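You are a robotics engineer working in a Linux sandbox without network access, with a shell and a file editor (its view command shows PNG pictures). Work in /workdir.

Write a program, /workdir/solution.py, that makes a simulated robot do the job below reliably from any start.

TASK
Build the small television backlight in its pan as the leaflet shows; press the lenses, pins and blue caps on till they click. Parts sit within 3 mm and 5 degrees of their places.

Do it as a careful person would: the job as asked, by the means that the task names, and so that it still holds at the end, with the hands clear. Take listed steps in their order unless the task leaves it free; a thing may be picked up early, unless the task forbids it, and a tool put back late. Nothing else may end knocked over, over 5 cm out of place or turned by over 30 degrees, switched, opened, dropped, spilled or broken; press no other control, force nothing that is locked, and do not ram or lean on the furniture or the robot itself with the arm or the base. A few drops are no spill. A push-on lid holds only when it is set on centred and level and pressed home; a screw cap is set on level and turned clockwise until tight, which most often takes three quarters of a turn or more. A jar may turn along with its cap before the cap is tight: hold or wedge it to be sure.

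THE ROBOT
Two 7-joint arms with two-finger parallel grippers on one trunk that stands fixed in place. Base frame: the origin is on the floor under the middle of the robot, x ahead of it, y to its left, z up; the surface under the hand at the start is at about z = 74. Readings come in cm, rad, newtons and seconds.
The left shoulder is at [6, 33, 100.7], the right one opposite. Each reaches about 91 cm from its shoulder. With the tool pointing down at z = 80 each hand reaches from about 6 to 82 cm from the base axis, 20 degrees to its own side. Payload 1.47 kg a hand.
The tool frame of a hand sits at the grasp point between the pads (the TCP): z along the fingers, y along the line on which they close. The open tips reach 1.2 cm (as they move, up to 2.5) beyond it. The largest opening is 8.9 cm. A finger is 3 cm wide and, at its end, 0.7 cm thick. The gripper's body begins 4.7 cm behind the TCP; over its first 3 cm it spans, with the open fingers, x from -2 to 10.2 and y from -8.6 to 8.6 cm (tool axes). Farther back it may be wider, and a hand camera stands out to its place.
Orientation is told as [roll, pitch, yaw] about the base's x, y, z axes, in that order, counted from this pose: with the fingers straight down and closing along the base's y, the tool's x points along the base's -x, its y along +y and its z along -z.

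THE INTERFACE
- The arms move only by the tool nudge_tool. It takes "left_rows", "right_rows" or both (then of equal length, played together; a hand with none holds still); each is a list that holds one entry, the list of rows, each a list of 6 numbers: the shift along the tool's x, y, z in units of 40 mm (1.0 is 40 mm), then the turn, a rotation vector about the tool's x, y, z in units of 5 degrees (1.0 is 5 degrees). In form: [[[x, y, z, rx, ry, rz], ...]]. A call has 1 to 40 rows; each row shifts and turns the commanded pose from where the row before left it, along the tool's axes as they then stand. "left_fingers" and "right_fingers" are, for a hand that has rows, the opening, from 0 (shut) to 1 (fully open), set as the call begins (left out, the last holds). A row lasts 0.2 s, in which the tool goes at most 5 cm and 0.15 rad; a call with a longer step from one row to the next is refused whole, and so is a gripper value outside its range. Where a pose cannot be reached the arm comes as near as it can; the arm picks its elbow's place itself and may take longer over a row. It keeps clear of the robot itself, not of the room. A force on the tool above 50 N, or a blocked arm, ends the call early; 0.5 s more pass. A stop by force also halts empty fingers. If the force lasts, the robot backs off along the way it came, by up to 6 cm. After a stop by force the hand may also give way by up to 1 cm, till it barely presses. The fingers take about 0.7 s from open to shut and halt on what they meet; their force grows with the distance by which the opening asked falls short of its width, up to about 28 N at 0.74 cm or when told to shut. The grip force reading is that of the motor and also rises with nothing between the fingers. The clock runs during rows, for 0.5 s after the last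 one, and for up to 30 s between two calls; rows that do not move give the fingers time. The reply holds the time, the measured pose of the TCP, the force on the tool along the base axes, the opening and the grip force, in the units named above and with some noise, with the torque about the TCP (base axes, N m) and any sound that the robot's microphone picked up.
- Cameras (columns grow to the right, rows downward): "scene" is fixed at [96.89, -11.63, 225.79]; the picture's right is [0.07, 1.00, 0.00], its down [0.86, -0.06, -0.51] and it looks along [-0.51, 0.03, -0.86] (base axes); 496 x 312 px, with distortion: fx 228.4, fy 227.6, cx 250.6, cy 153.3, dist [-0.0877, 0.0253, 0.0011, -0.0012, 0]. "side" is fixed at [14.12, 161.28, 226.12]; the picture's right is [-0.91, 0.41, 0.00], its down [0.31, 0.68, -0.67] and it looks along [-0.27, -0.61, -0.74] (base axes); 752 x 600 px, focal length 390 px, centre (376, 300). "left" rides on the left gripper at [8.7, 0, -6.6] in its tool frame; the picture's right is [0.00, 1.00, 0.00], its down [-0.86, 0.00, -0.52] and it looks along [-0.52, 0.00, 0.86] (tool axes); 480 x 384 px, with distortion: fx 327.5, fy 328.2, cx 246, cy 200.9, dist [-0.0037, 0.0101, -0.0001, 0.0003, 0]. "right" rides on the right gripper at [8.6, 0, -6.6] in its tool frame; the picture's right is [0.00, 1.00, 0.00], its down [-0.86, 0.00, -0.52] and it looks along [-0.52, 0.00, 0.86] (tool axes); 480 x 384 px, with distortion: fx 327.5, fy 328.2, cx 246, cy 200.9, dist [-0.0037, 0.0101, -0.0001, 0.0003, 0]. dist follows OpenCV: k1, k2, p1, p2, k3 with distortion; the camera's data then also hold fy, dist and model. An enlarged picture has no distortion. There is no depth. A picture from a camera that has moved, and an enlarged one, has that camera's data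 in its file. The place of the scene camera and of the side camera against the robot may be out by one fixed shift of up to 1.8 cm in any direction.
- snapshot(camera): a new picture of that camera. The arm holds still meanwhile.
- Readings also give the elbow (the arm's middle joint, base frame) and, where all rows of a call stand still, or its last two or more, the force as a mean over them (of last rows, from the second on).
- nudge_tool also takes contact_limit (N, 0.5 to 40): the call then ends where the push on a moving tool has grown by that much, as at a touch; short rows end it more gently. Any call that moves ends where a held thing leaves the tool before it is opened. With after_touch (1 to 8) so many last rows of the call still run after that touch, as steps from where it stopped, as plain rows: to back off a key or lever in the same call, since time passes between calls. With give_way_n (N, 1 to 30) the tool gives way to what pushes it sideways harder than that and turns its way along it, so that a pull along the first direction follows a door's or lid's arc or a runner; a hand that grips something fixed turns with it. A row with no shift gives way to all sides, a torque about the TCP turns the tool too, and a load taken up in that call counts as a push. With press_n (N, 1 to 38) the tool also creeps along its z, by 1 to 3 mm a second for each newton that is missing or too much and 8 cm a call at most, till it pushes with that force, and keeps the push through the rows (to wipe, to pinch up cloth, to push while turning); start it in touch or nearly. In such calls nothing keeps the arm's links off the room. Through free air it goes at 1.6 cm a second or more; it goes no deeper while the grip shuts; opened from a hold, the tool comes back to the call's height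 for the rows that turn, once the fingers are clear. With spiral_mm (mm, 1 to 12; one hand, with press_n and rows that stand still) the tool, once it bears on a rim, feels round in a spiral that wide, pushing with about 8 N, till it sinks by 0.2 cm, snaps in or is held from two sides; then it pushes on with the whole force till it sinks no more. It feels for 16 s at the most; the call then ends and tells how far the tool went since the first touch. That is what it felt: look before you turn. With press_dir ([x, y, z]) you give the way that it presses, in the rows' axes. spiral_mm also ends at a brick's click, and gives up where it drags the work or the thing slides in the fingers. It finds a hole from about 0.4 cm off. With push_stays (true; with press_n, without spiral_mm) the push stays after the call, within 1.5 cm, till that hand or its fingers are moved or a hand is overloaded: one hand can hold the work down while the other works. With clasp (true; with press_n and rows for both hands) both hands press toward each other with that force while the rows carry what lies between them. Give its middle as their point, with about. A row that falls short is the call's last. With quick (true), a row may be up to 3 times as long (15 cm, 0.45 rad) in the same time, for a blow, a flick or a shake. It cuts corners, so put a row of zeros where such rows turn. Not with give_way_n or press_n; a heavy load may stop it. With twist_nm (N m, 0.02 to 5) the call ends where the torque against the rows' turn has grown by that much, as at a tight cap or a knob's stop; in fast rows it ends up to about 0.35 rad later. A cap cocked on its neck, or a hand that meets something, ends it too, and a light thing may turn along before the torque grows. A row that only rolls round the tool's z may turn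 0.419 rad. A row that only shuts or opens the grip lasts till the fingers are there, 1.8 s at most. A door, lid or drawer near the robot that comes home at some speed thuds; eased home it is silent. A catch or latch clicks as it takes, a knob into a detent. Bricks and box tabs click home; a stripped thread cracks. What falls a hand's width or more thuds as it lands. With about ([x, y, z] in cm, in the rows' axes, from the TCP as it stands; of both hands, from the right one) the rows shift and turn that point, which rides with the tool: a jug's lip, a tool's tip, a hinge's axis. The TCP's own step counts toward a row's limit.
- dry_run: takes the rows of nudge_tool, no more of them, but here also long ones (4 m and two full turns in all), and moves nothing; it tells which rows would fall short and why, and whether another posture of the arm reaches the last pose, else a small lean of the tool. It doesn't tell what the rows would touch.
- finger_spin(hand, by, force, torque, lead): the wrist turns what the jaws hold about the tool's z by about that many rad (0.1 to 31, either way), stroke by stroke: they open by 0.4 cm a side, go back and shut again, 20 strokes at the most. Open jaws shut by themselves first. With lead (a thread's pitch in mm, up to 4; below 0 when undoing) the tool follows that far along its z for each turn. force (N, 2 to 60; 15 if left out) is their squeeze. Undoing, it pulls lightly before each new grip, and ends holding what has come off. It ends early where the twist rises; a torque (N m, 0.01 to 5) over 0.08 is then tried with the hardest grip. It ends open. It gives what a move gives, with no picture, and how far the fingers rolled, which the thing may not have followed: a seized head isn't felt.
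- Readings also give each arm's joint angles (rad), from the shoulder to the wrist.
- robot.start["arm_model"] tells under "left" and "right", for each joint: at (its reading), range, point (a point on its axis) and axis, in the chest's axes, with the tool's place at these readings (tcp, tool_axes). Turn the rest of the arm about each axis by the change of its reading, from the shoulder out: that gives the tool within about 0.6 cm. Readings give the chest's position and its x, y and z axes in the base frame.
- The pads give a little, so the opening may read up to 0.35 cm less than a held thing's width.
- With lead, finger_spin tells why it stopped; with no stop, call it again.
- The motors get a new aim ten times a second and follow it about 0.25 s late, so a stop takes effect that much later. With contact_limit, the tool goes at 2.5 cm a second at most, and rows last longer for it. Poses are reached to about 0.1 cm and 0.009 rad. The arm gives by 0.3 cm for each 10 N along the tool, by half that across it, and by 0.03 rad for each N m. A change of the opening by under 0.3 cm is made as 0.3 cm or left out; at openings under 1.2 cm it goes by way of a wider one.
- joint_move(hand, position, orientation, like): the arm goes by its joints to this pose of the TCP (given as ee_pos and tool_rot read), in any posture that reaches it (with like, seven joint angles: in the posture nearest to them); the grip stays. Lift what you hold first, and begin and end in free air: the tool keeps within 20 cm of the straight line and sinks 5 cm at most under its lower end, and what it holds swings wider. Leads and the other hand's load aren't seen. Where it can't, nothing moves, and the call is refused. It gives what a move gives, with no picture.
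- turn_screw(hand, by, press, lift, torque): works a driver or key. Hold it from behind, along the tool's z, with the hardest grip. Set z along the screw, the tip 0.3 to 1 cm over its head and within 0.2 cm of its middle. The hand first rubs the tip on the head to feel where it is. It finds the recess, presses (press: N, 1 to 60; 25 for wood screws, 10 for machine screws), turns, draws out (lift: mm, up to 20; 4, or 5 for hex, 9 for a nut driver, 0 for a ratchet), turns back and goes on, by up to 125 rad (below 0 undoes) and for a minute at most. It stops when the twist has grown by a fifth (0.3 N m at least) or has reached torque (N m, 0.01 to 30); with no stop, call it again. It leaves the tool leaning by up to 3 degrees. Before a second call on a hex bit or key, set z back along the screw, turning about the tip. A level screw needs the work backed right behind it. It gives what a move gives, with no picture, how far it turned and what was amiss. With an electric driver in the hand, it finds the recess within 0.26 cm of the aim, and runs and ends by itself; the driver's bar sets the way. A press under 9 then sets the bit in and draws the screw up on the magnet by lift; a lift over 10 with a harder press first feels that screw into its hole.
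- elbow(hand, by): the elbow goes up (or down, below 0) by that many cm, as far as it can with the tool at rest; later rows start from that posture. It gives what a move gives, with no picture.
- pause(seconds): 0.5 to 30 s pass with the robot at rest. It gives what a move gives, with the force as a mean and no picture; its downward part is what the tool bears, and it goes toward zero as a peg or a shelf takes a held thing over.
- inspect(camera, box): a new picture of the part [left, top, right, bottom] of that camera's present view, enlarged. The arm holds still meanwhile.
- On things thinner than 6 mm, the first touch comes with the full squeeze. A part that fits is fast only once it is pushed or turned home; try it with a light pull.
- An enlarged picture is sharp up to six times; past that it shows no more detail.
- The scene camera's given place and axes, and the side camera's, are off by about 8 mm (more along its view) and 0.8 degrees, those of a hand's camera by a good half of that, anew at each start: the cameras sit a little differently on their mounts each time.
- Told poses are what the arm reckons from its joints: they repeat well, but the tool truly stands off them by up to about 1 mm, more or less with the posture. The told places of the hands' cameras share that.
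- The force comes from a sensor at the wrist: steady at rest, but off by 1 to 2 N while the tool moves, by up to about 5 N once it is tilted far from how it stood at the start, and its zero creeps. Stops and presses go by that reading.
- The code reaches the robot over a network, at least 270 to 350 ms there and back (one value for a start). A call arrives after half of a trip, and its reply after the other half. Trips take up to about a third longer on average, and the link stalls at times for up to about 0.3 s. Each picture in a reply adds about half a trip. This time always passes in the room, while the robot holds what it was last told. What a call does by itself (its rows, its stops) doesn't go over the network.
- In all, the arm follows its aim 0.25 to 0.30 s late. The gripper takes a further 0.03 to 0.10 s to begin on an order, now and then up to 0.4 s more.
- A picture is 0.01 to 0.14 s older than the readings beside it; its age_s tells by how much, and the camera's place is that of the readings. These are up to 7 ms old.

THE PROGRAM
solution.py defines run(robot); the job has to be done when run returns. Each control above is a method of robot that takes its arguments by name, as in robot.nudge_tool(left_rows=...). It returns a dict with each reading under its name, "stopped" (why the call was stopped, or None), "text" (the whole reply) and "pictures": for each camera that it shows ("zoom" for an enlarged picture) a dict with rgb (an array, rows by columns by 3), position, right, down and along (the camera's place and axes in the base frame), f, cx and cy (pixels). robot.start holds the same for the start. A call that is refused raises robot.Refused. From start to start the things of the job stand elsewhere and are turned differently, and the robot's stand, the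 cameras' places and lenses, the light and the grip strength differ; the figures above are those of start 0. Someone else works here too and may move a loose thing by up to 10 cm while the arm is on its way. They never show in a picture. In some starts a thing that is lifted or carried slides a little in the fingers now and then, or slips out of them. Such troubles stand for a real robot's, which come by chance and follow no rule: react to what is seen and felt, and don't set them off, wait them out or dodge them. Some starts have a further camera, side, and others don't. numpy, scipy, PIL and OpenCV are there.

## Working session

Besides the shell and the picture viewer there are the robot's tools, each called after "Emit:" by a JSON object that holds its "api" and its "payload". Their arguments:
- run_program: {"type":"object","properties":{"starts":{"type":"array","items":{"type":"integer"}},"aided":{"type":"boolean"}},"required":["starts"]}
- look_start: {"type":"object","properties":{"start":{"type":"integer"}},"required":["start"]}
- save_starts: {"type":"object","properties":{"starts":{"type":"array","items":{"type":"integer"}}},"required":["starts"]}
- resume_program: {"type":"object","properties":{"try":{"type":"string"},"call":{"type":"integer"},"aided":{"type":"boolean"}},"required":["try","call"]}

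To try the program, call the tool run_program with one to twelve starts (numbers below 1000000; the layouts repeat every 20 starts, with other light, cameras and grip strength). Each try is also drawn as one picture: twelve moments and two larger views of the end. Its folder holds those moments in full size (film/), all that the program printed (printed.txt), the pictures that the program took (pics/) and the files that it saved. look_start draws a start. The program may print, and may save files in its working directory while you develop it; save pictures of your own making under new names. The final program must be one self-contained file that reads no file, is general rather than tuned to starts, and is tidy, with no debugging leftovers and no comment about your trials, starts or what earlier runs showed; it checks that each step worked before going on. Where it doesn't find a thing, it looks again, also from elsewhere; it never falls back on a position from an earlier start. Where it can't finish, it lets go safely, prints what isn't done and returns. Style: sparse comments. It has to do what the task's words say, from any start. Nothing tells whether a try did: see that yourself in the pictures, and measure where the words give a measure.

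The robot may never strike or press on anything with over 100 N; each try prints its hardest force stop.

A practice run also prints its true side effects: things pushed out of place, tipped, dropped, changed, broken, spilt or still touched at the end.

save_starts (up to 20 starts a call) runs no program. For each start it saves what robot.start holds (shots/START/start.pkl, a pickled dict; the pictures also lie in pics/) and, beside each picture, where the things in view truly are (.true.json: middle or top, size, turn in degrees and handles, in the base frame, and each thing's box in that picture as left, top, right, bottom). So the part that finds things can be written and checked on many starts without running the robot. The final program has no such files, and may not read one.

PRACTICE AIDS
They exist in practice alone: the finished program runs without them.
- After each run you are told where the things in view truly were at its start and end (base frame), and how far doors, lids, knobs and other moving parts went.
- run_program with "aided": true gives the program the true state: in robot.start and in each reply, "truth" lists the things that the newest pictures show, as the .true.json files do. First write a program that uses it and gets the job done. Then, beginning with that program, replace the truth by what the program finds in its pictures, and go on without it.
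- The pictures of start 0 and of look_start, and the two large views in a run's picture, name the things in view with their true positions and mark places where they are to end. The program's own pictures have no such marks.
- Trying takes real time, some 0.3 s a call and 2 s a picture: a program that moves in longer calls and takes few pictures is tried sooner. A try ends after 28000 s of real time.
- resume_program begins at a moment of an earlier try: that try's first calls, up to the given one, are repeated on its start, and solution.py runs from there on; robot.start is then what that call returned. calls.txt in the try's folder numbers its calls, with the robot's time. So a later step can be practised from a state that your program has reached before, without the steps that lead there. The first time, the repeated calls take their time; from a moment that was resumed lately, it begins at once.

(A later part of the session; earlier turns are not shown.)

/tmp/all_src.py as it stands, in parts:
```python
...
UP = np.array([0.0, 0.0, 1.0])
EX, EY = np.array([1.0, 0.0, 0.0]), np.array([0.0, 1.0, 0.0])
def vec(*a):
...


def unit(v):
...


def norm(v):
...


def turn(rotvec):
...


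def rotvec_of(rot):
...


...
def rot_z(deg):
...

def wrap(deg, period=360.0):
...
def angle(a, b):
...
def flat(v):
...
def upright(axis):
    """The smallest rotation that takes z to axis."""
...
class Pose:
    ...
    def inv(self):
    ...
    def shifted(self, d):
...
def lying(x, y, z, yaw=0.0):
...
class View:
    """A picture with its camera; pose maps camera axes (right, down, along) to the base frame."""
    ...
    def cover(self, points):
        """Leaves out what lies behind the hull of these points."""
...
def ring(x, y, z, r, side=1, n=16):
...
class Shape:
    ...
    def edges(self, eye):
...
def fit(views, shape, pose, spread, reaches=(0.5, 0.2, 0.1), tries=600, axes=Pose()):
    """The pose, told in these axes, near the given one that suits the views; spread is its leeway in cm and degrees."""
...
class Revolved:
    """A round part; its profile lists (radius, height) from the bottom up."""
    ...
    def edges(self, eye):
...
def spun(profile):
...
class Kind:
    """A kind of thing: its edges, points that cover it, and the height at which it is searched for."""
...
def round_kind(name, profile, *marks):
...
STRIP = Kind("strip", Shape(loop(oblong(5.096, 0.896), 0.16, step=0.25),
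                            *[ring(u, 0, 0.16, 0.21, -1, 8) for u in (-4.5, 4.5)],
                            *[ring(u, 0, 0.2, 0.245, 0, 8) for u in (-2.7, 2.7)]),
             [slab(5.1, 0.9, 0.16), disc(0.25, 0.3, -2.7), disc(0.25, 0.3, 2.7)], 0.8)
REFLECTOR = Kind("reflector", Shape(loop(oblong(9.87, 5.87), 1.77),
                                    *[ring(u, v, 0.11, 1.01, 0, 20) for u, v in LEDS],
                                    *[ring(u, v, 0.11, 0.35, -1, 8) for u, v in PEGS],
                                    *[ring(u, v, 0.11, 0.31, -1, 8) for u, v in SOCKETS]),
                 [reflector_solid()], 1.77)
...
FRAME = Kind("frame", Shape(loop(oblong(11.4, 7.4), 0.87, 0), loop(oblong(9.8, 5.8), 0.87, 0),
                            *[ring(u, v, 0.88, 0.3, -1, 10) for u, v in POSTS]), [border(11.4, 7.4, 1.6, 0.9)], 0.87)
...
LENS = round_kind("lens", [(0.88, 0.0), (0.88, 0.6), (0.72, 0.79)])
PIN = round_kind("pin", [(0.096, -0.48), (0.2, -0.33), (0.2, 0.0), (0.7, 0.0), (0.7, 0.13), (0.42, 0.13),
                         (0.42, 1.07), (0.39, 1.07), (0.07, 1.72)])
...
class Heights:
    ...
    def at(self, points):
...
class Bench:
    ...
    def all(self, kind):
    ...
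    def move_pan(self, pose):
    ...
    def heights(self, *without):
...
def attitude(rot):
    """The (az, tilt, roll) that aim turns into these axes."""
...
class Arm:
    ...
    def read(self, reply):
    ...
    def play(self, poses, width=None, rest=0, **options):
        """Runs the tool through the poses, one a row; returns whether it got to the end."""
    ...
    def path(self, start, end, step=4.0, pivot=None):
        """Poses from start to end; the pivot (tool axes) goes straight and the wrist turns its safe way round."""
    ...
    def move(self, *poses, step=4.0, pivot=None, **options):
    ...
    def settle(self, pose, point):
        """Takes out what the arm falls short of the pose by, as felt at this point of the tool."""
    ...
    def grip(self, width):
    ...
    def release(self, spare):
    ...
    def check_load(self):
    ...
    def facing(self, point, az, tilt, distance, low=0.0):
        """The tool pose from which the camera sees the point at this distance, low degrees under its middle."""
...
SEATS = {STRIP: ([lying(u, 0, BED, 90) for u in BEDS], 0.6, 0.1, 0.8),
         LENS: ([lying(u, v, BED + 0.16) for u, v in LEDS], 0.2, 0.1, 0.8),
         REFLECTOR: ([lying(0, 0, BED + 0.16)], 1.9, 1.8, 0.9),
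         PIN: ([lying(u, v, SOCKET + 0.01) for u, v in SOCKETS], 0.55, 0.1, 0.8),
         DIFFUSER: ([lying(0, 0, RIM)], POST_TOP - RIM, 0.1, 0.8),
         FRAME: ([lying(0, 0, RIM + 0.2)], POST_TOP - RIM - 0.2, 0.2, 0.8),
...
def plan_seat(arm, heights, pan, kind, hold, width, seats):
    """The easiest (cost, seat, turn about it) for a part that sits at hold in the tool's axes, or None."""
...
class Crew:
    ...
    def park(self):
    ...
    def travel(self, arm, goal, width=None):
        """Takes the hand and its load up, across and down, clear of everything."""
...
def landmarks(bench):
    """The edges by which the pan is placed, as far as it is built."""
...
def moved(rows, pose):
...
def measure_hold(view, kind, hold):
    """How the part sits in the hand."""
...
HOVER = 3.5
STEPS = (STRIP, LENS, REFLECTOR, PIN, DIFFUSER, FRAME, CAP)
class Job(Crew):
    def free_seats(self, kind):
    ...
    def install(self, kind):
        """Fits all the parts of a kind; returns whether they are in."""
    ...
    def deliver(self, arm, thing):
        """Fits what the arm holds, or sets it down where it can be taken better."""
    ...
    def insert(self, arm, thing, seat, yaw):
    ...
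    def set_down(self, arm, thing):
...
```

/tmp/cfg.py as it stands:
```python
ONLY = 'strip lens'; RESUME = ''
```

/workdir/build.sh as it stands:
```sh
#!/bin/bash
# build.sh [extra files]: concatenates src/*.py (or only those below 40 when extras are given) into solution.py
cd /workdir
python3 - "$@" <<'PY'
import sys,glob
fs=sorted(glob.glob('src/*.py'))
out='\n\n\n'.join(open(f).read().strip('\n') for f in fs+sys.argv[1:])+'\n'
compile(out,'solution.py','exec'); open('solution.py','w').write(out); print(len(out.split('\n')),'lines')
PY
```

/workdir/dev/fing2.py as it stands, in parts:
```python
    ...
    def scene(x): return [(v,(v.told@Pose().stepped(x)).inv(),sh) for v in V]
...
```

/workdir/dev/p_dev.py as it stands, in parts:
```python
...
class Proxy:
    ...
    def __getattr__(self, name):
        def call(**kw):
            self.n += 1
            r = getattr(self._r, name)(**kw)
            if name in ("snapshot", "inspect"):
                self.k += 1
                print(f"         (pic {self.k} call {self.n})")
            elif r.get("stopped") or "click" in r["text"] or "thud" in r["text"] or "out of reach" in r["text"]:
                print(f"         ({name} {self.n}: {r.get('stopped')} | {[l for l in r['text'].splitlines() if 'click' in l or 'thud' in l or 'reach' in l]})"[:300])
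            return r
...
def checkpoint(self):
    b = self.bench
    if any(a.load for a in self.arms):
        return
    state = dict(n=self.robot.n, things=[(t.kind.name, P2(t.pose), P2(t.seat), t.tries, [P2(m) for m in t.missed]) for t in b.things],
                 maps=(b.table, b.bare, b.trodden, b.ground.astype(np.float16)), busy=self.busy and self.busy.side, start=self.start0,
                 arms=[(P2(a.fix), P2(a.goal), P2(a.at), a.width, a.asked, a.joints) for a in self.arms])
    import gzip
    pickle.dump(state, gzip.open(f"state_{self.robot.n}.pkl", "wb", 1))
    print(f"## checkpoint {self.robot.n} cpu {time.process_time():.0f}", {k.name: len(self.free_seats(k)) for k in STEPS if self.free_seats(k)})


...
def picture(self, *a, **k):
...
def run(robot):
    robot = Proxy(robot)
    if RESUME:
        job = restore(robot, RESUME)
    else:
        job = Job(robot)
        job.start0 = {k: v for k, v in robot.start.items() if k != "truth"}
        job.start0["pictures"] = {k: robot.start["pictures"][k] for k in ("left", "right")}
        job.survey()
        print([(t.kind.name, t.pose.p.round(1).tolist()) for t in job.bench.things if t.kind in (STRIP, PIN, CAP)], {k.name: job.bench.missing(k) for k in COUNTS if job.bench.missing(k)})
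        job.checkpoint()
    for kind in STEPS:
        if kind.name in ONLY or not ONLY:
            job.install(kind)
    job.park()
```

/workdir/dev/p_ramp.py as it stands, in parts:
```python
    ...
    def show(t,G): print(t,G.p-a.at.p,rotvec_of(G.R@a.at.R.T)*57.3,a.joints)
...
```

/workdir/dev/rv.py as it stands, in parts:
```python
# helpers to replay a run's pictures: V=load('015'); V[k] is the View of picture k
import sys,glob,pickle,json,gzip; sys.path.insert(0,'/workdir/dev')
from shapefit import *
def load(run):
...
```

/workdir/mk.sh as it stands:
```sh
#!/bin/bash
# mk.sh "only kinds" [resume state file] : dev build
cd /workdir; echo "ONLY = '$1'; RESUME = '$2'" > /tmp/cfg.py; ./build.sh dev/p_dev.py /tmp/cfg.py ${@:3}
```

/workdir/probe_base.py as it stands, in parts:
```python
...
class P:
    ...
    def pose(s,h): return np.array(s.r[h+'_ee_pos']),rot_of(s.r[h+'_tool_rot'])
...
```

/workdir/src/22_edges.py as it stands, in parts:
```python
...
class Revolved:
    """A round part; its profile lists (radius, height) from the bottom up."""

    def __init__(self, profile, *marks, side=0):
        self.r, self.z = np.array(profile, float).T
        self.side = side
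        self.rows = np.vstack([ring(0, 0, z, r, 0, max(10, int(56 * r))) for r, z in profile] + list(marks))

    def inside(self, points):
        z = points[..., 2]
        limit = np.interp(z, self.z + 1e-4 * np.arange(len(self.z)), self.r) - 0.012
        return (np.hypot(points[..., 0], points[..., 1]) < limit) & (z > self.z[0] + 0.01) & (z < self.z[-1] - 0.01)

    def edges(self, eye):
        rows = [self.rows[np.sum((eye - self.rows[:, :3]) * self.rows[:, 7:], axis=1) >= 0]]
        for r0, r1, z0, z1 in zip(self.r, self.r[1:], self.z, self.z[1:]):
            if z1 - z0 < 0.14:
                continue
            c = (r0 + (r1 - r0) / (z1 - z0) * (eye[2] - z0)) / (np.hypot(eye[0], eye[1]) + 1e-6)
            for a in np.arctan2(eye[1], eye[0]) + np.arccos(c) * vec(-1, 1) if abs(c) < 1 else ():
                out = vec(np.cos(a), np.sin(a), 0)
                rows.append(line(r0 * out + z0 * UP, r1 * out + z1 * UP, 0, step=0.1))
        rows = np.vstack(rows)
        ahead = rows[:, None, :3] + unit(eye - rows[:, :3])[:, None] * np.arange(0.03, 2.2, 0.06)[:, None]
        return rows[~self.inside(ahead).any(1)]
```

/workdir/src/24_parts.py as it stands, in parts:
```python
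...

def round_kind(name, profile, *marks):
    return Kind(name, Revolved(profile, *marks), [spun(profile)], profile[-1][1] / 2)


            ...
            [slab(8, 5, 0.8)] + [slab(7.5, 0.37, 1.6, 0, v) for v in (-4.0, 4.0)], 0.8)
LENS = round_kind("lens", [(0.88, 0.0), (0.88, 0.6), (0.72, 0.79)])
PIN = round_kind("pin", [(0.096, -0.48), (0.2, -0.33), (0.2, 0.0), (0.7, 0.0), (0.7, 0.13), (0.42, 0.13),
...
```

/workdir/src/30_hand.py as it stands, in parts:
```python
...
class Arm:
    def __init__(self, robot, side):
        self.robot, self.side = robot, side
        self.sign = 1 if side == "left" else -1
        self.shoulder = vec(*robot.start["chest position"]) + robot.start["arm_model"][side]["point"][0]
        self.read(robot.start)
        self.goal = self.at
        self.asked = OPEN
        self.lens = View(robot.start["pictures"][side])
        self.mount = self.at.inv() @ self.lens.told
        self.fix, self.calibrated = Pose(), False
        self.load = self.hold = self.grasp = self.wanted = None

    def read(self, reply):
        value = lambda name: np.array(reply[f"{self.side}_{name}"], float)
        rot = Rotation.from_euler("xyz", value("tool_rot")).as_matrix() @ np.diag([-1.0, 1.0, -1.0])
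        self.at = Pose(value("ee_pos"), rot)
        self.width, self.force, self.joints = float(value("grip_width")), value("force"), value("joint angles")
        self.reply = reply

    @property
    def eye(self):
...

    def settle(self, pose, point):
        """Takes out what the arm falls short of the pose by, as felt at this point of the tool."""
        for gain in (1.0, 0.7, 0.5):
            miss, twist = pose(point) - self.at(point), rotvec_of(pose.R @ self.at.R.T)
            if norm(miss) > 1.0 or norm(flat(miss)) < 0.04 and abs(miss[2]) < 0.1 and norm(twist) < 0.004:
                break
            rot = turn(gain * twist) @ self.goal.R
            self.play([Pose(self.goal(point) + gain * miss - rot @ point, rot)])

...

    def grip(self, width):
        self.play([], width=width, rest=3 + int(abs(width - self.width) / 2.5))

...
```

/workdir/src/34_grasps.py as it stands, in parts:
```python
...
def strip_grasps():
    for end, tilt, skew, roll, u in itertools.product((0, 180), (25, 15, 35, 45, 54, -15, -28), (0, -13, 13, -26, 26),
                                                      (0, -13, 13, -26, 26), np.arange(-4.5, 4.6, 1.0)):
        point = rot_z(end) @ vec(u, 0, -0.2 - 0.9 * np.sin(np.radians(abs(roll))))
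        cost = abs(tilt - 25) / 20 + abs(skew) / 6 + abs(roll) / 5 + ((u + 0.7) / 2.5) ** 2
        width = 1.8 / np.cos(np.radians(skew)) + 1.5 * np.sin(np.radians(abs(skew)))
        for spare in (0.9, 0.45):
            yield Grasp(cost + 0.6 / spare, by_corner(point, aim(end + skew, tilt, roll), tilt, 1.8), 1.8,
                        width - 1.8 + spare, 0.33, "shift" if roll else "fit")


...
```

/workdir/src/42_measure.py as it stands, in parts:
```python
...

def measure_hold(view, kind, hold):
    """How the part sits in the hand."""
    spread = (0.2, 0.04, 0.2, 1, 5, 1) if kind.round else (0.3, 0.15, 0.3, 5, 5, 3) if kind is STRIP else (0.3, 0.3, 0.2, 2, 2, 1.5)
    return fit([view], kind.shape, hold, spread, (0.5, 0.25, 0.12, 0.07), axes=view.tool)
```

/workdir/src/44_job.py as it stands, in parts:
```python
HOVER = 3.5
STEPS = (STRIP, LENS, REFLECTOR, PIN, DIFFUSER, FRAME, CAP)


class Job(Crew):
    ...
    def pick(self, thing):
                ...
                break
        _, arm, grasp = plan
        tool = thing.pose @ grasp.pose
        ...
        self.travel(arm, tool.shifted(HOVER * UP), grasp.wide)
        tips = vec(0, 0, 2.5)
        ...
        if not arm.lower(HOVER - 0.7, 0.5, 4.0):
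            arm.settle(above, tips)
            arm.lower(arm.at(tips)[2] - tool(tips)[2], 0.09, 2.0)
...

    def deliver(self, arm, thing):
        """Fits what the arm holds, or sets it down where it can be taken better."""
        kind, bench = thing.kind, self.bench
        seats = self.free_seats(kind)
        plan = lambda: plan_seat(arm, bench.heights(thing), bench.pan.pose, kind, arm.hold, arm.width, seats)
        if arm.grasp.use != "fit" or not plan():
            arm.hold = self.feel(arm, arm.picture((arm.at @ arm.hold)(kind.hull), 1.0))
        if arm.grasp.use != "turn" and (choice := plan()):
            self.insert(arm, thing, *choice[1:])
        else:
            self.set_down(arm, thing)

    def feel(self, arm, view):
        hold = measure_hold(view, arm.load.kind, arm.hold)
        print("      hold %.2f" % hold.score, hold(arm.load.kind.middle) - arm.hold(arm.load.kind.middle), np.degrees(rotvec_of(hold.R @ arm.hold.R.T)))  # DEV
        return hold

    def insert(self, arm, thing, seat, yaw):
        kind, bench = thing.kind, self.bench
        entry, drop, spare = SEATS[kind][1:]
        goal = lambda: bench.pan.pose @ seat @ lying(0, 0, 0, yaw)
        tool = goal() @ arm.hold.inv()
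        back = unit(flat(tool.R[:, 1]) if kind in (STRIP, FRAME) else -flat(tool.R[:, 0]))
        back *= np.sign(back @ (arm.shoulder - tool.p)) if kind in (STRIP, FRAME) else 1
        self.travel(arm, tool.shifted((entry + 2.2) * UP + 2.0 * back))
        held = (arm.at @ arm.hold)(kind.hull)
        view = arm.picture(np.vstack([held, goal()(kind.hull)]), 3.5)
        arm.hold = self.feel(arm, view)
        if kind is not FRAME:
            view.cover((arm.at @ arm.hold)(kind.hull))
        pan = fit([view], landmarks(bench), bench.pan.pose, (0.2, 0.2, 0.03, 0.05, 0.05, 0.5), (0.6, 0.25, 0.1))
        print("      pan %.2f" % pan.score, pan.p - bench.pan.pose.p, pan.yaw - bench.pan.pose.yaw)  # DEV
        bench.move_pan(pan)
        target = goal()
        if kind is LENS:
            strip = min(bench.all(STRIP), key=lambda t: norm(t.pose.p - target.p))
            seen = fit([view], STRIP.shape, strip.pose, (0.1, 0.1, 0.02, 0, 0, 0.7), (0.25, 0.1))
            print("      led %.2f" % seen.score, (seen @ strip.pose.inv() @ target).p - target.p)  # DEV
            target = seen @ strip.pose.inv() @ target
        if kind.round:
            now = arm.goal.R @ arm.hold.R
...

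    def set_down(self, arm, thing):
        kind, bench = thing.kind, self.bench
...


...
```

View /workdir/out/m.png

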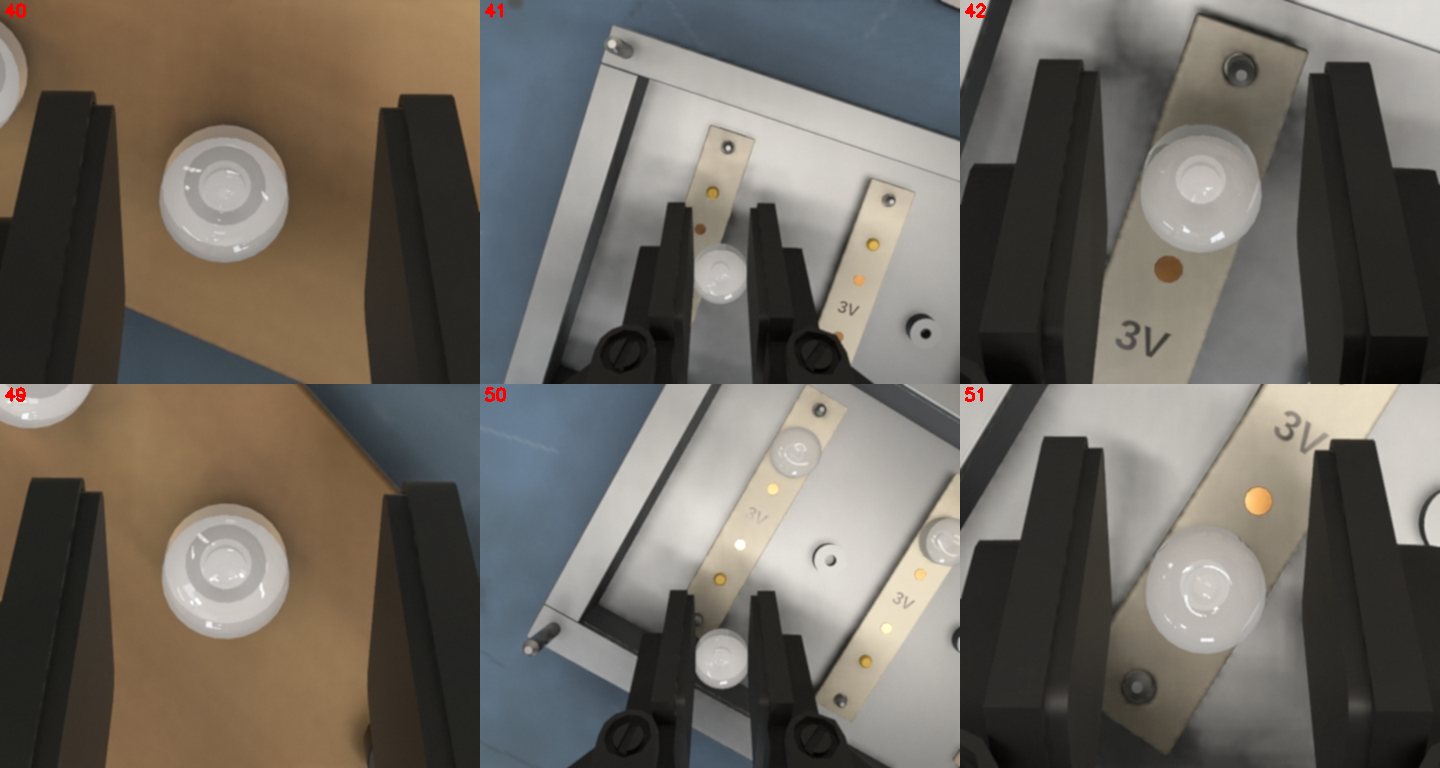

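```bash
cd /workdir
grep -o 'backlight pan[^;]*' alltruth.txt | head -0; grep -i 'pan' alltruth.txt | cut -c1-150 | head -5; python3 - <<'E'
import json,glob
for s in range(20):
    t=json.load(open(glob.glob(f'/workdir/shots/{s}/pics/*scene.true.json')[0]))
    t=t if isinstance(t,list) else t.get('things',t)
    print(s,[ (x.get('middle'),x.get('turn')) for x in t if 'backlight pan' in x['name']],end='; ')
E
tail -5 runs/015_start41/calls.txt | cut -c1-250; grep -n -B2 -A22 'heard' runs/015_start41/printed.txt | sed -n 1,30p | cut -c1-200
```

```text
   small backlight pan [70.3, -17.2, 76.3] -91.0 0 [74.0, 78.7]
   black panel frame [55.2, -44.0, 74.4] -93.0 0 [74.0, 74.9]
   small backlight pan [69.3, -16.1, 76.3] 90.0 0 [74.0, 78.7]
   black panel frame [54.7, -47.7, 74.4] -94.0 0 [74.0, 74.9]
   small backlight pan [70.1, -6.0, 76.3] -90.0 0 [74.0, 78.7]
0 [(None, None)]; 1 [(None, None)]; 2 [(None, None)]; 3 [(None, None)]; 4 [(None, None)]; 5 [(None, None)]; 6 [(None, None)]; 7 [(None, None)]; 8 [(None, None)]; 9 [(None, None)]; 10 [(None, None)]; 11 [(None, None)]; 12 [(None, None)]; 13 [(None, None)]; 14 [(None, None)]; 15 [(None, None)]; 16 [(None, None)]; 17 [(None, None)]; 18 [(None, None)]; 19 [(None, None)]; 279 494.5 s inspect
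280 498.4 s nudge_tool
281 499.4 s nudge_tool
282 502.1 s joint_move
283 503.2 s nudge_tool
102-chest position: [-0.06, -0.02, 100.69]
103-chest axes: [[1.0, 0.0, 0.0006], [0.0, 1.0, 0.0], [-0.0006, 0.0, 1.0]]
104:heard: snap
105-         (pic 42 call 152)
106-      seated 0.58 [0.14 0.04 0.07] 0.6968947818859947 8.944990757520088e-05
107-## checkpoint 152 cpu 22 {'lens': 5, 'reflector': 1, 'pin': 2, 'diffuser': 1, 'frame': 1, 'cap': 4}
108-         (pic 43 call 158)
109-   pick lens right fit 2.4 [53.78 11.64 78.51] [48. 25.  0.]
110-      short -0.11 width 1.75 [0.5 0.3 0.5] [ 0.83  0.65 -0.07  1.86  0.32  0.2  -0.35]
111-         (pic 44 call 169)
112-      hold 0.49 [-0.09 -0.08  0.01] [0.75 0.63 0.34]
113-      pan 0.77 [-0.08  0.33 -0.08] 0.5169788468314493
114-      led 0.60 [-0.08 -0.03 -0.01]
115-      aim [0.02 0.04 0.01] [0.4  0.02 0.03] [17.64 24.91 -0.6 ] [ 0.48  0.75 -0.23  1.71  0.46  0.29 -0.38]
116-         (nudge_tool 174: stopped in row 5 (right hand): the force on the tool changed by as much as was asked; the commanded pose now lies on the row's line, as far along as the tool got | [])
117-      down True 0.33 [0.  0.2 1. ] 
118-      press -0.06 [-13.6  -3.1  25.2] time: 314.3
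119-left_ee_pos: [44.11, 46.87, 98.39]
120-left_tool_rot: [-0.004, 0.435, 3.136]
121-left_force: [0.3, -0.3, -1.0]
122-left_mean force: [0.25, -0.22, -0.88]
123-left_ft_torque: [0.04, -0.03, 0.03]
124-left_grip_width: 2.6
125-left_grasp_force: 0.1
126-left_joint angles: [-2.459, 0.909, 2.171, 2.548, -0.841, 0.885, 0.227]
--
138-chest position: [-0.1, 0.01, 100.71]
139-chest axes: [[1.0, 0.0, 0.0009], [0.0, 1.0, -0.0001], [-0.0009, 0.0001, 1.0]]
140:heard: snap
141-         (pic 45 call 178)
```

```bash
cd /workdir && grep 'backlight pan' alltruth.txt | sed 's/ *small backlight pan//' | tr '\n' ';' ; python3 - <<'E'
import re
def sub(f,a,b,n=1):
    s=open(f).read(); assert s.count(a)>=1,(f,a); open(f,'w').write(s.replace(a,b) if n==0 else s.replace(a,b,n))
open('/workdir/dev/ed.py','w').write('''def sub(f,a,b):
    import glob
    f=glob.glob('/workdir/src/%s*.py'%f)[0] if f[0].isdigit() else '/workdir/'+f
    s=open(f).read(); assert s.count(a)==1,(f,s.count(a),a); open(f,'w').write(s.replace(a,b))
def cut(f,a,b,new):
    """replaces from a up to (not including) b; b None = end of file"""
    import glob
    f=glob.glob('/workdir/src/%s*.py'%f)[0] if f[0].isdigit() else '/workdir/'+f
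    s=open(f).read(); assert s.count(a)==1,(f,s.count(a),a); i=s.index(a); j=len(s) if b is None else s.index(b,i+1); open(f,'w').write(s[:i]+new+s[j:])
''')
E
cat > /tmp/e.py <<'E'
import sys; sys.path.insert(0,'/workdir/dev')
from ed import *
# silhouette-only for clear parts
sub('22','''    """A round part; its profile lists (radius, height) from the bottom up."""

    def __init__(self, profile, *marks, side=0):
        self.r, self.z = np.array(profile, float).T
        self.side = side
''','''    """A round part; its profile lists (radius, height) from the bottom up. Of a clear one only the outline counts."""

    def __init__(self, profile, *marks, clear=False):
        self.r, self.z = np.array(profile, float).T
        self.steps = np.arange(-2.19 if clear else 0.03, 2.2, 0.06)
''')
sub('22','np.arange(0.03, 2.2, 0.06)[:, None]\n        return','self.steps[:, None]\n        return')
sub('24','''def round_kind(name, profile, *marks):
    return Kind(name, Revolved(profile, *marks), [spun(profile)], profile[-1][1] / 2)''','''def round_kind(name, profile, *marks, clear=False):
    return Kind(name, Revolved(profile, *marks, clear=clear), [spun(profile)], profile[-1][1] / 2)''')
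sub('24','(0.72, 0.79)])','(0.72, 0.79)], clear=True)')
sub('34','((u + 0.7) / 2.5) ** 2','((u + 2.2) / 2.0) ** 2 * (1 if u < -2 else 0.5)')
sub('34','np.arange(-4.5, 4.6, 1.0)):','np.arange(-4.2, 4.9, 1.0)):')
# hand
sub('30','''        self.reply = reply
''','''        self.reply = reply
        self.clicked |= any(row.startswith("heard") and ("snap" in row or "click" in row) for row in reply["text"].splitlines())
''')
sub('30','''        self.read(robot.start)
''','''        self.clicked = False
        self.read(robot.start)
''')
cut('30','    def settle(','    def grip(','''    def settle(self, pose, points):
        """Takes out what the arm falls short of the pose by, as felt at these points of the tool."""
        point = points.mean(0)
        for gain in (0.9, 0.7, 0.6, 0.5, 0.5):
            miss, twist = pose(point) - self.at(point), rotvec_of(pose.R @ self.at.R.T)
            print("         settle", miss, np.degrees(twist))  # DEV
            misses = np.abs(pose(points) - self.at(points)).max(0)
            if norm(miss) > 1.0 or norm(misses[:2]) < 0.06 and misses[2] < 0.15:
                break
            rot = turn(gain * twist) @ self.goal.R
            self.play([Pose(self.goal(point) + gain * miss - rot @ point, rot)], rest=1)

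    def lower(self, depth, step, limit, sway=0.0):
        """Goes down, circling by the sway, till the depth or a touch; returns whether it touched."""
        n = max(1, int(np.ceil(depth / step)))
        start = self.goal
        rows = [start.shifted(rot_z(50 * k) @ EX * sway * min(1, k / 3, (n - k) / 3) - depth * k / n * UP) for k in range(1, n + 1)]
        return not self.play(rows, contact_limit=limit)

    def press(self, force, rows, **options):
        """Pushes straight down; the arm gives twice as much along the tool as across it."""
        way = unit(-UP @ self.goal.R * vec(0.5, 0.5, 1.0))
        self.play([], rest=rows, press_n=force, press_dir=way.tolist(), **options)

''')
cut('42','def measure_hold(',None,'''def measure_hold(view, kind, hold):
    """How the part sits in the hand: as it was taken, unless another pose suits the view clearly better."""
    wide = {LENS: (0.3, 0.04, 0.05, 0, 0, 0), STRIP: (0.4, 0.15, 0.4, 4, 8, 3)}.get(kind, (0.3, 0.04, 0.3, 1, 10, 1) if kind.round else (0.4, 0.3, 0.3, 3, 3, 2))
    held = Shape(kind.shape.edges((view.tool @ hold).inv()(view.pose.p))) if kind is LENS else kind.shape
    loose = fit([view], held, hold, wide, (0.7, 0.35, 0.15, 0.07), axes=view.tool)
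    level = Pose(view.tool.p)
    start = level.inv() @ view.tool @ hold
    firm = fit([view], held, start, (0.1, 0.1, 0.0 if kind.round else 0.03, 0, 0, 0 if kind.round else 1), (0.3, 0.15, 0.07), axes=level)
    print("      hold firm %.2f" % firm.score, firm.p - start.p, round(wrap(firm.yaw - start.yaw), 2), "loose %.2f" % loose.score, view.tool.R @ (loose.p - hold.p), np.degrees(rotvec_of(loose.R @ hold.R.T)))  # DEV
    return loose if loose.score > firm.score + 0.06 else view.tool.inv() @ level @ firm


def measure_pan(views, bench):
    return fit(views, landmarks(bench), bench.pan.pose, (0.3, 0.3, 0.05, 0.1, 0.1, 1.0), (0.9, 0.4, 0.2, 0.1))


def measure_seat(view, bench, kind, seat):
    """The seat as placed by what lies right at it."""
    if kind is LENS:
        strip = min((t.seat for t in bench.all(STRIP)), key=lambda s: norm(s.p - (bench.pan.pose.inv() @ seat).p))
        marks = moved(STRIP.shape.rows, seat.inv() @ bench.pan.pose @ strip)
        marks = np.vstack([marks[np.abs(marks[:, 1]) < 3], ring(0, 0, 0.1, 0.245, 0, 30)])
    elif kind is PIN:
        marks = ring(0, 0, 0, 0.21, -1, 24)
    else:
        return seat
    found = fit([view], Shape(marks), seat, (0.08, 0.08, 0, 0, 0, 0), (0.25, 0.1))
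    print("      seat %.2f" % found.score, found.p - seat.p)  # DEV
    return found if found.score > 0.4 else seat
''')
cut('44','    def deliver(','    def set_down(','''    def deliver(self, arm, thing):
        """Fits what the arm holds, or sets it down where it can be taken better."""
        kind, bench = thing.kind, self.bench
        self.feel(arm)
        for _ in range(3 * (arm.grasp.use != "turn")):
            choice = plan_seat(arm, bench.heights(thing), bench.pan.pose, kind, arm.hold, arm.width, self.free_seats(kind))
            if not choice:
                break
            target = self.sight(arm, *choice[1:])
            if self.push_home(arm, target):
                return self.leave(arm, thing, choice[1] @ lying(0, 0, 0, choice[2]))
            arm.move(arm.goal.shifted(2.0 * UP), step=0.5)
            self.feel(arm)
        self.set_down(arm, thing)

    def feel(self, arm):
        arm.check_load()
        kind = arm.load.kind
        arm.hold = measure_hold(arm.picture((arm.at @ arm.hold)(kind.hull), 1.0), kind, arm.hold)

    def sight(self, arm, seat, yaw):
        """Looks at the held part beside its seat; returns the pose in which it is to end."""
        kind, bench = arm.load.kind, self.bench
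        target = bench.pan.pose @ seat @ lying(0, 0, 0, yaw)
        tool = target @ arm.hold.inv()
        back = unit(flat(tool.R[:, 1]) if kind in (STRIP, FRAME) else -flat(tool.R[:, 0]))
        back *= np.sign(back @ (arm.shoulder - tool.p)) if kind in (STRIP, FRAME) else 1
        self.travel(arm, tool.shifted((SEATS[kind][1] + 2.2) * UP + 2.0 * back))
        held = (arm.at @ arm.hold)(kind.hull)
        view = arm.picture(np.vstack([held, target(kind.hull)]), 6.0 if kind.round else 3.5)
        close = arm.picture(np.vstack([held, target(kind.hull)]), 0.8) if kind.round else view
        arm.hold = measure_hold(close, kind, arm.hold)
        if kind is not FRAME:
            for v in (view, close):
                v.cover((arm.at @ arm.hold)(kind.hull))
        pan = measure_pan([view], bench)
        print("      pan %.2f" % pan.score, pan.p - bench.pan.pose.p, round(pan.yaw - bench.pan.pose.yaw, 2), round(angle(pan.axis, UP), 2))  # DEV
        bench.move_pan(pan)
        target = measure_seat(close, bench, kind, pan @ seat) @ lying(0, 0, 0, yaw)
        bench.move_pan(lying(*pan.p[:2], bench.table, pan.yaw))
        now = arm.goal.R @ arm.hold.R
        return Pose(target.p, upright(now[:, 2]).T @ now if kind.round else rot_z(target.yaw))

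    def push_home(self, arm, target):
        """Lowers the held part onto its seat; returns whether it got there."""
        kind = arm.load.kind
        entry, drop = SEATS[kind][1:3]
        above = target.shifted((entry + 0.3) * UP + OFFSET) @ arm.hold.inv()
        arm.move(above.shifted(1.0 * UP), above, step=1.0)
        arm.settle(above, arm.hold(kind.hull))
        print("      aim", attitude(above.R), arm.joints)  # DEV
        height = lambda: arm.at(arm.hold.p)[2] - target.p[2]
        arm.clicked = False
        if kind.round:
            arm.lower(height() + 0.2, 0.1, 3.0)
            print("      down", round(height(), 2), arm.force)  # DEV
            for options in ({}, {"spiral_mm": 3.5}):
                if not arm.clicked:
                    arm.press(30, 8, **options)
                    print("      press", round(height(), 2), arm.force, arm.clicked, arm.at(arm.hold.p) - target.p)  # DEV
            return arm.clicked
        if kind is not REFLECTOR:
            arm.lower(0.9, 0.04, 4.0, 0.1)
            print("      down", round(height(), 2), arm.force)  # DEV
        if height() > entry - 0.3 + (kind is REFLECTOR) * 9 or arm.lower(height() + 0.2, 0.12, 3.0):
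            print("      down", round(height(), 2), arm.force)  # DEV
        return height() < drop + 0.25

    def leave(self, arm, thing, seat):
        """Lets the part go and checks that it sits in its seat."""
        kind, bench = thing.kind, self.bench
        arm.release(SEATS[kind][3])
        arm.move(arm.goal.shifted(HOVER * UP), step=1.0)
        thing.pose = bench.pan.pose @ seat
        views = [arm.picture(thing.pose(kind.hull), 2.5)]
        if not kind.round:
            self.travel(arm, arm.facing(thing.pose.p, attitude(arm.goal.R)[0], 25, 20 if kind is STRIP else 26, 12))
            views.append(arm.picture())
            found = fit(views, kind.shape, thing.pose, (0.3, 0.3, 0.4, 3, 3, 1.5), (0.8, 0.4, 0.2, 0.1))
            for view in views if kind is not FRAME else ():
                view.cover(found(kind.hull))
            pan = measure_pan(views, bench)
            misses = (pan.inv() @ found)(kind.hull[::2]) - seat(kind.hull[::2])
            print("      seated %.2f pan %.2f" % (found.score, pan.score), pan.p - bench.pan.pose.p, misses.round(2).tolist())  # DEV
        thing.seat = seat

''')
sub('44','HOVER = 3.5\n','HOVER = 3.5\nOFFSET = vec(0, 0, 0)  # DEV\n')
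sub('44','arm.settle(above, tips)','arm.settle(above, tips[None])')
sub('dev/p_dev.py','''            elif r.get("stopped") or "click" in r["text"] or "thud" in r["text"] or "out of reach" in r["text"]:
                print(f"         ({name} {self.n}: {r.get('stopped')} | {[l for l in r['text'].splitlines() if 'click' in l or 'thud' in l or 'reach' in l]})"[:300])''','''            else:
                more = [l for l in r["text"].splitlines() if not l.startswith(("left_", "right_", "chest ", "time:")) and "changed by as much" not in l and l.strip()]
                if more:
                    print(f"         ({name} {self.n}: {more})"[:400])''')
E
python3 /tmp/e.py && ./mk.sh "" /workdir/runs/015_start41/state_59.pkl
```

```text
 [70.3, -17.2, 76.3] -91.0 0 [74.0, 78.7]; [69.3, -16.1, 76.3] 90.0 0 [74.0, 78.7]; [70.1, -6.0, 76.3] -90.0 0 [74.0, 78.7]; [71.7, -7.8, 76.3] -90.0 0 [74.0, 78.7]; [71.3, -10.1, 76.3] -85.0 0 [74.0, 78.7]; [71.8, -12.1, 76.3] -98.0 0 [74.0, 78.7]; [69.5, -27.1, 76.3] 92.0 0 [74.0, 78.7]; [68.7, -27.8, 76.3] -89.0 0 [74.0, 78.7]; [74.8, -23.0, 76.3] -89.0 0 [74.0, 78.7]; [69.6, -13.2, 76.3] -92.0 0 [74.0, 78.7]; [73.0, -12.3, 76.3] -86.0 0 [74.0, 78.7]; [66.1, -11.5, 76.3] -91.0 0 [74.0, 78.7]; [70.1, -11.0, 76.3] -90.0 0 [74.0, 78.7]; [74.8, -17.6, 76.3] -93.0 0 [74.0, 78.7]; [69.1, -17.8, 76.3] -92.0 0 [74.0, 78.7]; [65.1, -6.0, 76.3] -90.0 0 [74.0, 78.7]; [69.2, -16.4, 76.3] -87.0 0 [74.0, 78.7]; [68.6, -16.5, 76.3] -100.0 0 [74.0, 78.7]; [69.7, -11.9, 76.3] -91.0 0 [74.0, 78.7]; [68.3, -26.9, 76.3] 86.0 0 [74.0, 78.7];1807 lines
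```

Emit:
{"api": "resume_program", "payload": {"try": "015_start41", "call": 59}}

```text
start 41: the program ran to its end; ended at 6741 s after 3129 calls; force stops 2, the hardest at 51 N; side effects: none; picture: runs/016_start41/film.png
truly, at the start (base frame, cm): small backlight pan middle [69.3, -16.1, 76.3], turned 90.0 degrees; short light strip middle [72.3, 14.9, 75.2], turned -35.0 degrees; short light strip middle [61.0, 9.1, 75.5], turned 152.0 degrees; short light strip middle [49.5, -19.4, 75.8], turned -33.0 degrees; small white reflector middle [69.0, 13.1, 74.9], turned 179.0 degrees; small diffuser middle [73.1, -48.8, 76.1], turned -84.0 degrees; black panel frame middle [54.7, -47.7, 74.4], turned -94.0 degrees; round lens middle [48.6, 19.5, 75.8], turned -90.0 degrees; round lens middle [48.6, 15.5, 75.8], turned -90.0 degrees; round lens middle [48.6, 11.5, 75.8], turned -90.0 degrees; round lens middle [53.6, 19.5, 75.8], turned -90.0 degrees; round lens middle [53.6, 15.5, 75.8], turned -90.0 degrees; round lens middle [53.6, 11.5, 75.8], turned -90.0 degrees; support pin middle [59.9, -1.0, 74.5], turned -132.0 degrees; support pin middle [59.3, 21.5, 74.5], turned 159.0 degrees; blue push cap middle [44.1, -6.6, 74.6], turned 28.0 degrees
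truly, at the end (base frame, cm): small backlight pan middle [75.7, -10.8, 76.3], turned 82.0 degrees; short light strip middle [75.3, -15.6, 74.6], turned -98.0 degrees; short light strip middle [77.3, -6.1, 74.6], turned 82.0 degrees; short light strip middle [76.8, -9.3, 74.6], turned -98.0 degrees; small white reflector middle [75.5, -5.0, 77.7], turned 151.0 degrees; small diffuser middle [77.9, -54.5, 76.1], turned -108.0 degrees; black panel frame middle [71.0, -23.2, 76.0], turned 135.0 degrees; round lens middle [79.5, -9.6, 75.0], turned -130.0 degrees; round lens middle [80.0, -6.4, 75.0], turned -110.0 degrees; support pin middle [45.4, -32.4, 74.5], turned -54.0 degrees; blue push cap middle [48.9, -41.5, 74.6], turned -80.0 degrees; blue push cap middle [63.2, -21.4, 74.6], turned -48.0 degrees; blue push cap middle [54.7, -5.7, 74.6], turned -68.0 degrees; blue push cap middle [63.6, -18.7, 74.6], turned -45.0 degrees; white tray middle [59.6, 52.5, 75.2], turned -90.0 degrees; silver tuner middle [51.6, -68.1, 74.8], turned -90.0 degrees
truly, parts that move: white spares box inner wall turns from 90 (shut) to 0 (open) degrees: 0 at the start, 0 to 0 on the way, 0 at the end; white spares box right front ear turns from 90 (shut) to 0 (open) degrees: -0 at the start, -0 to -0 on the way, -0 at the end; white spares box wall top turns from 90 (shut) to 0 (open) degrees: -0 at the start, -0 to -0 on the way, -0 at the end; white spares box left front ear turns from 90 (shut) to 0 (open) degrees: -0 at the start, -0 to -0 on the way, -0 at the end; white spares box front wall turns from 90 (shut) to 0 (open) degrees: -0 at the start, -0 to -0 on the way, -0 at the end
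ardest at 51 N'])
      down -0.11 [ 0.8 -0.5 -1.4]
         (nudge_tool 3175: ["right joints allow a turn about the tool's z of: [5.934, -0.349]", 'stops so far: 2, the hardest at 51 N'])
      press -2.12 [-8.5 -3.3 28.6] False [-0.72 -0.27 -2.12]
         (nudge_tool 3176: ['right hand out of reach, approached as far as the arm can: row 8 (row 8: the arm is stretched; short by 0.0 cm and 0.0 rad)', "right joints allow a turn about the tool's z of: [5.934, -0.349]", 'the right tool went since the first touch: [-0.04, 0.01, 0.03]', 'stops so far: 2, the hardest at 51 N'])
      press -2.11 [ 4.1 -2.6  7.2] False [-0.75 -0.11 -2.11]
         (nudge_tool 3177: ["right joints allow a turn about the tool's z of: [5.934, -0.349]", 'stops so far: 2, the hardest at 51 N'])
         (pic 678 call 3178)
      hold firm 0.64 [-0.11 -0.02  0.  ] 0.0 loose 0.76 [0.06 0.01 0.2 ] [-0.12  3.18 -0.03]
   set down [ 62.7  -20.2   77.71] [15.   17.93  0.23] 4.3113261394321
         (nudge_tool 3179: ["right joints allow a turn about the tool's z of: [6.109, -0.698]", 'stops so far: 2, the hardest at 51 N'])
         (nudge_tool 3180: ["right joints allow a turn about the tool's z of: [6.109, -0.698]", 'stops so far: 2, the hardest at 51 N'])
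         (nudge_tool 3181: ["right joints allow a turn about the tool's z of: [6.109, -0.698]", 'stops so far: 2, the hardest at 51 N'])
      down [-0.29  0.11  0.66] [ 0.8 -0.6 -0.6] [-0.34  1.08  1.07  1.47  1.94 -0.95 -2.43]
         (nudge_tool 3182: ["right joints allow a turn about the tool's z of: [6.109, -0.698]", 'stops so far: 2, the hardest at 51 N'])
         (nudge_tool 3183: ["right joints allow a turn about the tool's z of: [6.109, -0.524]", 'stops so far: 2, the hardest at 51 N'])
## checkpoint 3183 cpu 123 {'lens': 3, 'reflector': 1, 'pin': 2, 'diffuser': 1, 'cap': 4}
         (nudge_tool 3184: ["right joints allow a turn about the tool's z of: [5.585, -1.222]", 'stops so far: 2, the hardest at 51 N'])
         (pic 679 call 3185)
         (nudge_tool 3186: ["right joints allow a turn about the tool's z of: [5.585, -1.396]", 'stops so far: 2, the hardest at 51 N'])
         (pic 680 call 3187)
      round 0.47 88 0.45 [ 60.72 -20.21  74.57] [ 60.73 -20.22  74.63]
cap: it isn't where it was seen
## checkpoint 3187 cpu 123 {'lens': 3, 'reflector': 1, 'pin': 2, 'diffuser': 1, 'cap': 4}
         (nudge_tool 3188: ["right joints allow a turn about the tool's z of: [6.283, -0.698]", 'stops so far: 2, the hardest at 51 N'])
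```

```bash
cd /workdir && cat > /tmp/e.py <<'E'
import sys; sys.path.insert(0,'/workdir/dev')
from ed import *
sub('dev/p_dev.py','''"chest ", "time:"))''','''"chest ", "time:", "stops so far")) and "joints allow" not in l''')
sub('dev/p_dev.py','''    print(f"## checkpoint''','''    self.idle = getattr(self, "idle", 0) + 1 if getattr(self, "done", -1) == sum(t.seat is not None for t in b.things) else 0
    self.done = sum(t.seat is not None for t in b.things)
    if self.idle >= PATIENCE:
        raise SystemError("dev abort")
    print(f"## checkpoint''')
sub('dev/p_dev.py','''    for kind in STEPS:
        if kind.name in ONLY or not ONLY:
            job.install(kind)
    job.park()''','''    try:
        for kind in STEPS:
            if kind.name in ONLY or not ONLY:
                if not job.install(kind):
                    break
        job.park()
    except SystemError as e:
        print(e)
    print("\\n" * 3 + " " * 2600 + "END", {k.name: len(job.free_seats(k)) for k in STEPS if job.free_seats(k)})''')
sub('dev/p_dev.py','KINDS =','PATIENCE = 4\nKINDS =')
E
python3 /tmp/e.py; cat > show.sh <<'E'
#!/bin/bash
# show.sh run : compact printed text
grep -v -E '^(left|right|chest)[_ ]' /workdir/runs/$1*/printed.txt | grep -v -E '^ *\(nudge_tool [0-9]*: \["[a-z]* joints allow[^"]*"(, .stops so far[^]]*)?\]\)' | sed -e 's/"[a-z]* joints allow[^"]*",\? *//' -e 's/ *(pic \([0-9]*\) call [0-9]*)/#\1/' | tr '\n' '~' | sed -e 's/\(#[0-9]*\)~/\1 /g' | tr '~' '\n' | sed -e 's/  */ /g' -e 's/\(\.[0-9][0-9]\)[0-9]*/\1/g' -e 's/\b0\././g' | cut -c1-${W:-200}
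E
./show.sh 016 | head -90
```

```text
#1 #2 strip .92 2 [ 49.51 -19.4 75.47] .53
 pick strip right fit 1.2 [ 49.01 -20.14 78.22] [57.08 24.57 -.35]
 settle [-.05 -.06 -.11] [ .03 .17 -.07]
 settle [-.02 -.02 .01] [ .12 .1 -.07]
 short .01 width 1.80 [.6 .2 .2] [-.02 .21 .32 2.49 1.05 .24 -1.72]
#3 hold firm .82 [-.06 -.03 .01] -.03 loose .82 [-.06 -.02 .04] [2.12 .48 1. ]
#4 hold firm .70 [-.03 -.02 -.01] -.15 loose .71 [-.01 -.01 -.18] [ .2 -3.72 .03]
 pan .90 [-.13 -.03 .01] .08 .5
 settle [ .03 -.05 -.06] [ .06 -.03 -.11]
 settle [-.06 -.07 -.06] [ .06 -.03 -.11]
 settle [-.04 .05 .08] [ .06 -.03 -.11]
 settle [ .06 .01 -.05] [ .06 -.03 -.11]
 settle [-.05 -.03 .05] [ . -.03 .38]
 aim [-.11 24.95 -.17] [ .72 .7 -.44 1.87 .43 .23 .04]
 down .38 [-.2 -.5 1. ]
 down .38 [-.2 -.5 1. ]
#5 hold firm .69 [.01 . .01] -.1 loose .71 [ .05 .02 -.14] [ 2.38 -6.28 1.08]
#6 hold firm .70 [-.01 . -.01] .12 loose .72 [ . .02 -.18] [ .28 -3.77 -.23]
 pan .90 [.01 .02 .01] -.03 .1
 settle [-.03 -.08 .01] [-.41 .03 .37]
 settle [-.03 .04 .02] [ .11 .03 -.09]
 settle [-.04 .03 .01] [ .11 .03 -.09]
 settle [ .06 -.06 .03] [ .11 .03 -.09]
 settle [-.05 .03 .02] [ .11 .03 -.09]
 aim [-.16 24.95 -.17] [ .71 .7 -.43 1.87 .42 .23 .04]
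 down .03 [-2.5 -.4 .8]
#7 #8 seated .71 pan .81 [ .01 -. . ] [[.03, .03, -.06], [.03, .03, -.07], [.02, .04, -.49], [.02, .04, -.5]]
## checkpoint 97 cpu 2 {'strip': 2, 'lens': 6, 'reflector': 1, 'pin': 2, 'diffuser': 1, 'frame': 1, 'cap': 4}
#9 #10 strip .8 2 [61.03 9.07 75.23] 14.72
 pick strip right fit 1.1 [59.68 7.3 78.56] [62.76 11.41 -5.99]
 settle [-.16 -.06 -.04] [-.06 .25 .09]
 settle [-. -.05 -.05] [-.11 -.23 -. ]
 short .01 width 1.80 [.2 .2 .2] [ .77 .76 -.15 1.56 .16 .61 -.53]
#11 hold firm .73 [-.04 -.05 -.02] .01 loose .74 [-.04 -.05 -.06] [ .03 -.56 -.03]
#12 hold firm .67 [-.01 -. . ] .07 loose .70 [ .01 . -.14] [-.06 -2.15 -.14]
 pan .89 [ .01 -.01 -.01] .03 .17
 settle [-.08 -.04 -. ] [-.37 .11 .06]
 settle [-.06 -.04 -. ] [.15 .11 .01]
 settle [ .03 .04 -.03] [.15 .11 .01]
 aim [-.55 24.99 .28] [ .85 .72 -.48 1.86 .34 .25 .24]
 down .11 [-.3 -.2 . ]
 down .03 [ . -.1 .6]
#13 #14 seated .66 pan .80 [ .03 -.01 -.03] [[.01, -.01, .01], [.01, -.01, .02], [-.01, -.0, -.27], [-.01, -.01, -.26]]
## checkpoint 121 cpu 3 {'strip': 1, 'lens': 6, 'reflector': 1, 'pin': 2, 'diffuser': 1, 'frame': 1, 'cap': 4}
#15 #16 strip .79 2 [72.31 14.94 74.89] 12.13
 pick strip right fit 1.5 [71.25 12.84 77.27] [50.14 33.99 9.38]
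 settle [-.02 -.04 -.04] [-.18 -.05 -.08]
 short -.02 width 1.80 [1.1 .5 .3] [ .45 1.16 .21 1.02 .39 .51 -.74]
#17 hold firm .65 [-.05 -.03 -. ] .15 loose .64 [-.04 -.02 -.05] [-.88 -.84 -.59]
#18 hold firm .72 [-.03 -.03 -.02] .02 loose .80 [-.01 -.04 -.16] [-2.52 -2.41 -1.23]
 pan .93 [ .01 -.02 .04] -.08 .04
 settle [ .07 -.07 .1 ] [-.27 -.16 .05]
 settle [-.06 .06 -.04] [-.27 -.16 .05]
 settle [.09 .02 .09] [ .24 -.17 .03]
 settle [-.03 .03 -.02] [.26 .4 .03]
 aim [-2.08 27.5 3.2 ] [ .46 .6 -.24 2.02 .5 .06 -.17]
 down .03 [-1.5 .1 .1]
 down -.05 [.1 .1 .3]
#19 #20 seated .65 pan .83 [.04 .02 .02] [[-.03, -.02, .03], [-.04, -.0, -.06], [.01, -.01, -.43], [.01, .01, -.52]]
## checkpoint 145 cpu 3 {'lens': 6, 'reflector': 1, 'pin': 2, 'diffuser': 1, 'frame': 1, 'cap': 4}
#21 pick lens right fit 2.4 [48.86 11.55 78.52] [24. 25. .]
 settle [ .05 -.04 -.09] [-.09 -.06 .08]
 settle [-.09 -.01 .03] [-.09 -.06 .08]
 settle [ .03 -.01 .02] [-.09 -.06 .08]
 short -.02 width 1.75 [ .3 -.1 .5] [ 1.29 .62 -.45 2. .21 .19 .34]
#22 hold firm .95 [-.09 -.03 . ] .0 loose .95 [-.11 -.04 -.05] [. . .]
#23 #24 hold firm .69 [. . .] .0 loose .69 [-.01 -. -.03] [. . .]
 pan .83 [ .05 .05 -.07] .28 .09
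 seat .76 [-.01 -.02 . ]
 settle [-.03 -.02 .01] [-.05 -.2 .1 ]
 aim [17.37 24.98 .11] [ .55 .81 -.23 1.61 .38 .33 -.21]
 down .34 [.4 .1 1.1]
 (nudge_tool 162: ['heard: snap'])
 press -.07 [-10.4 -4.4 22.4] True [ .64 .22 -.07]
#25 ## checkpoint 165 cpu 4 {'lens': 5, 'reflector': 1, 'pin': 2, 'diffuser': 1, 'frame': 1, 'cap': 4}
#26 pick lens right fit 2.4 [53.75 11.63 78.51] [48. 25. .]
 settle [-.06 -. .05] [ .1 .26 -.1 ]
 short .01 width 1.75 [.7 .3 .5] [ .84 .65 -.07 1.87 .32 .2 -.35]
#27 hold firm .96 [-.02 -.03 . ] .0 loose .96 [-.03 -.05 -.04] [. . .]
#28 #29 hold firm .94 [-. -. .] .0 loose .94 [-.01 -. -.03] [. . .]
 pan .81 [-.05 .9 -.01] .41 .1
 seat .75 [.02 .03 . ]
 settle [ . . -.11] [-.03 .28 .13]
 aim [ 6. 25.1 -.17] [ .46 .73 -.29 1.77 .45 .25 -.23]
 down .31 [.2 .1 .9]
 (nudge_tool 184: ['heard: snap'])
 press -.31 [-16.9 -1.8 26.3] True [ .48 .04 -.31]
#30 ## checkpoint 187 cpu 4 {'lens': 4, 'reflector': 1, 'pin': 2, 'diffuser': 1, 'frame': 1, 'cap': 4}
#31 pick lens right fit 2.4 [48.77 15.63 78.48] [48. 25. .]
 settle [-.06 -.09 -.03] [-.37 .33 -.39]
```

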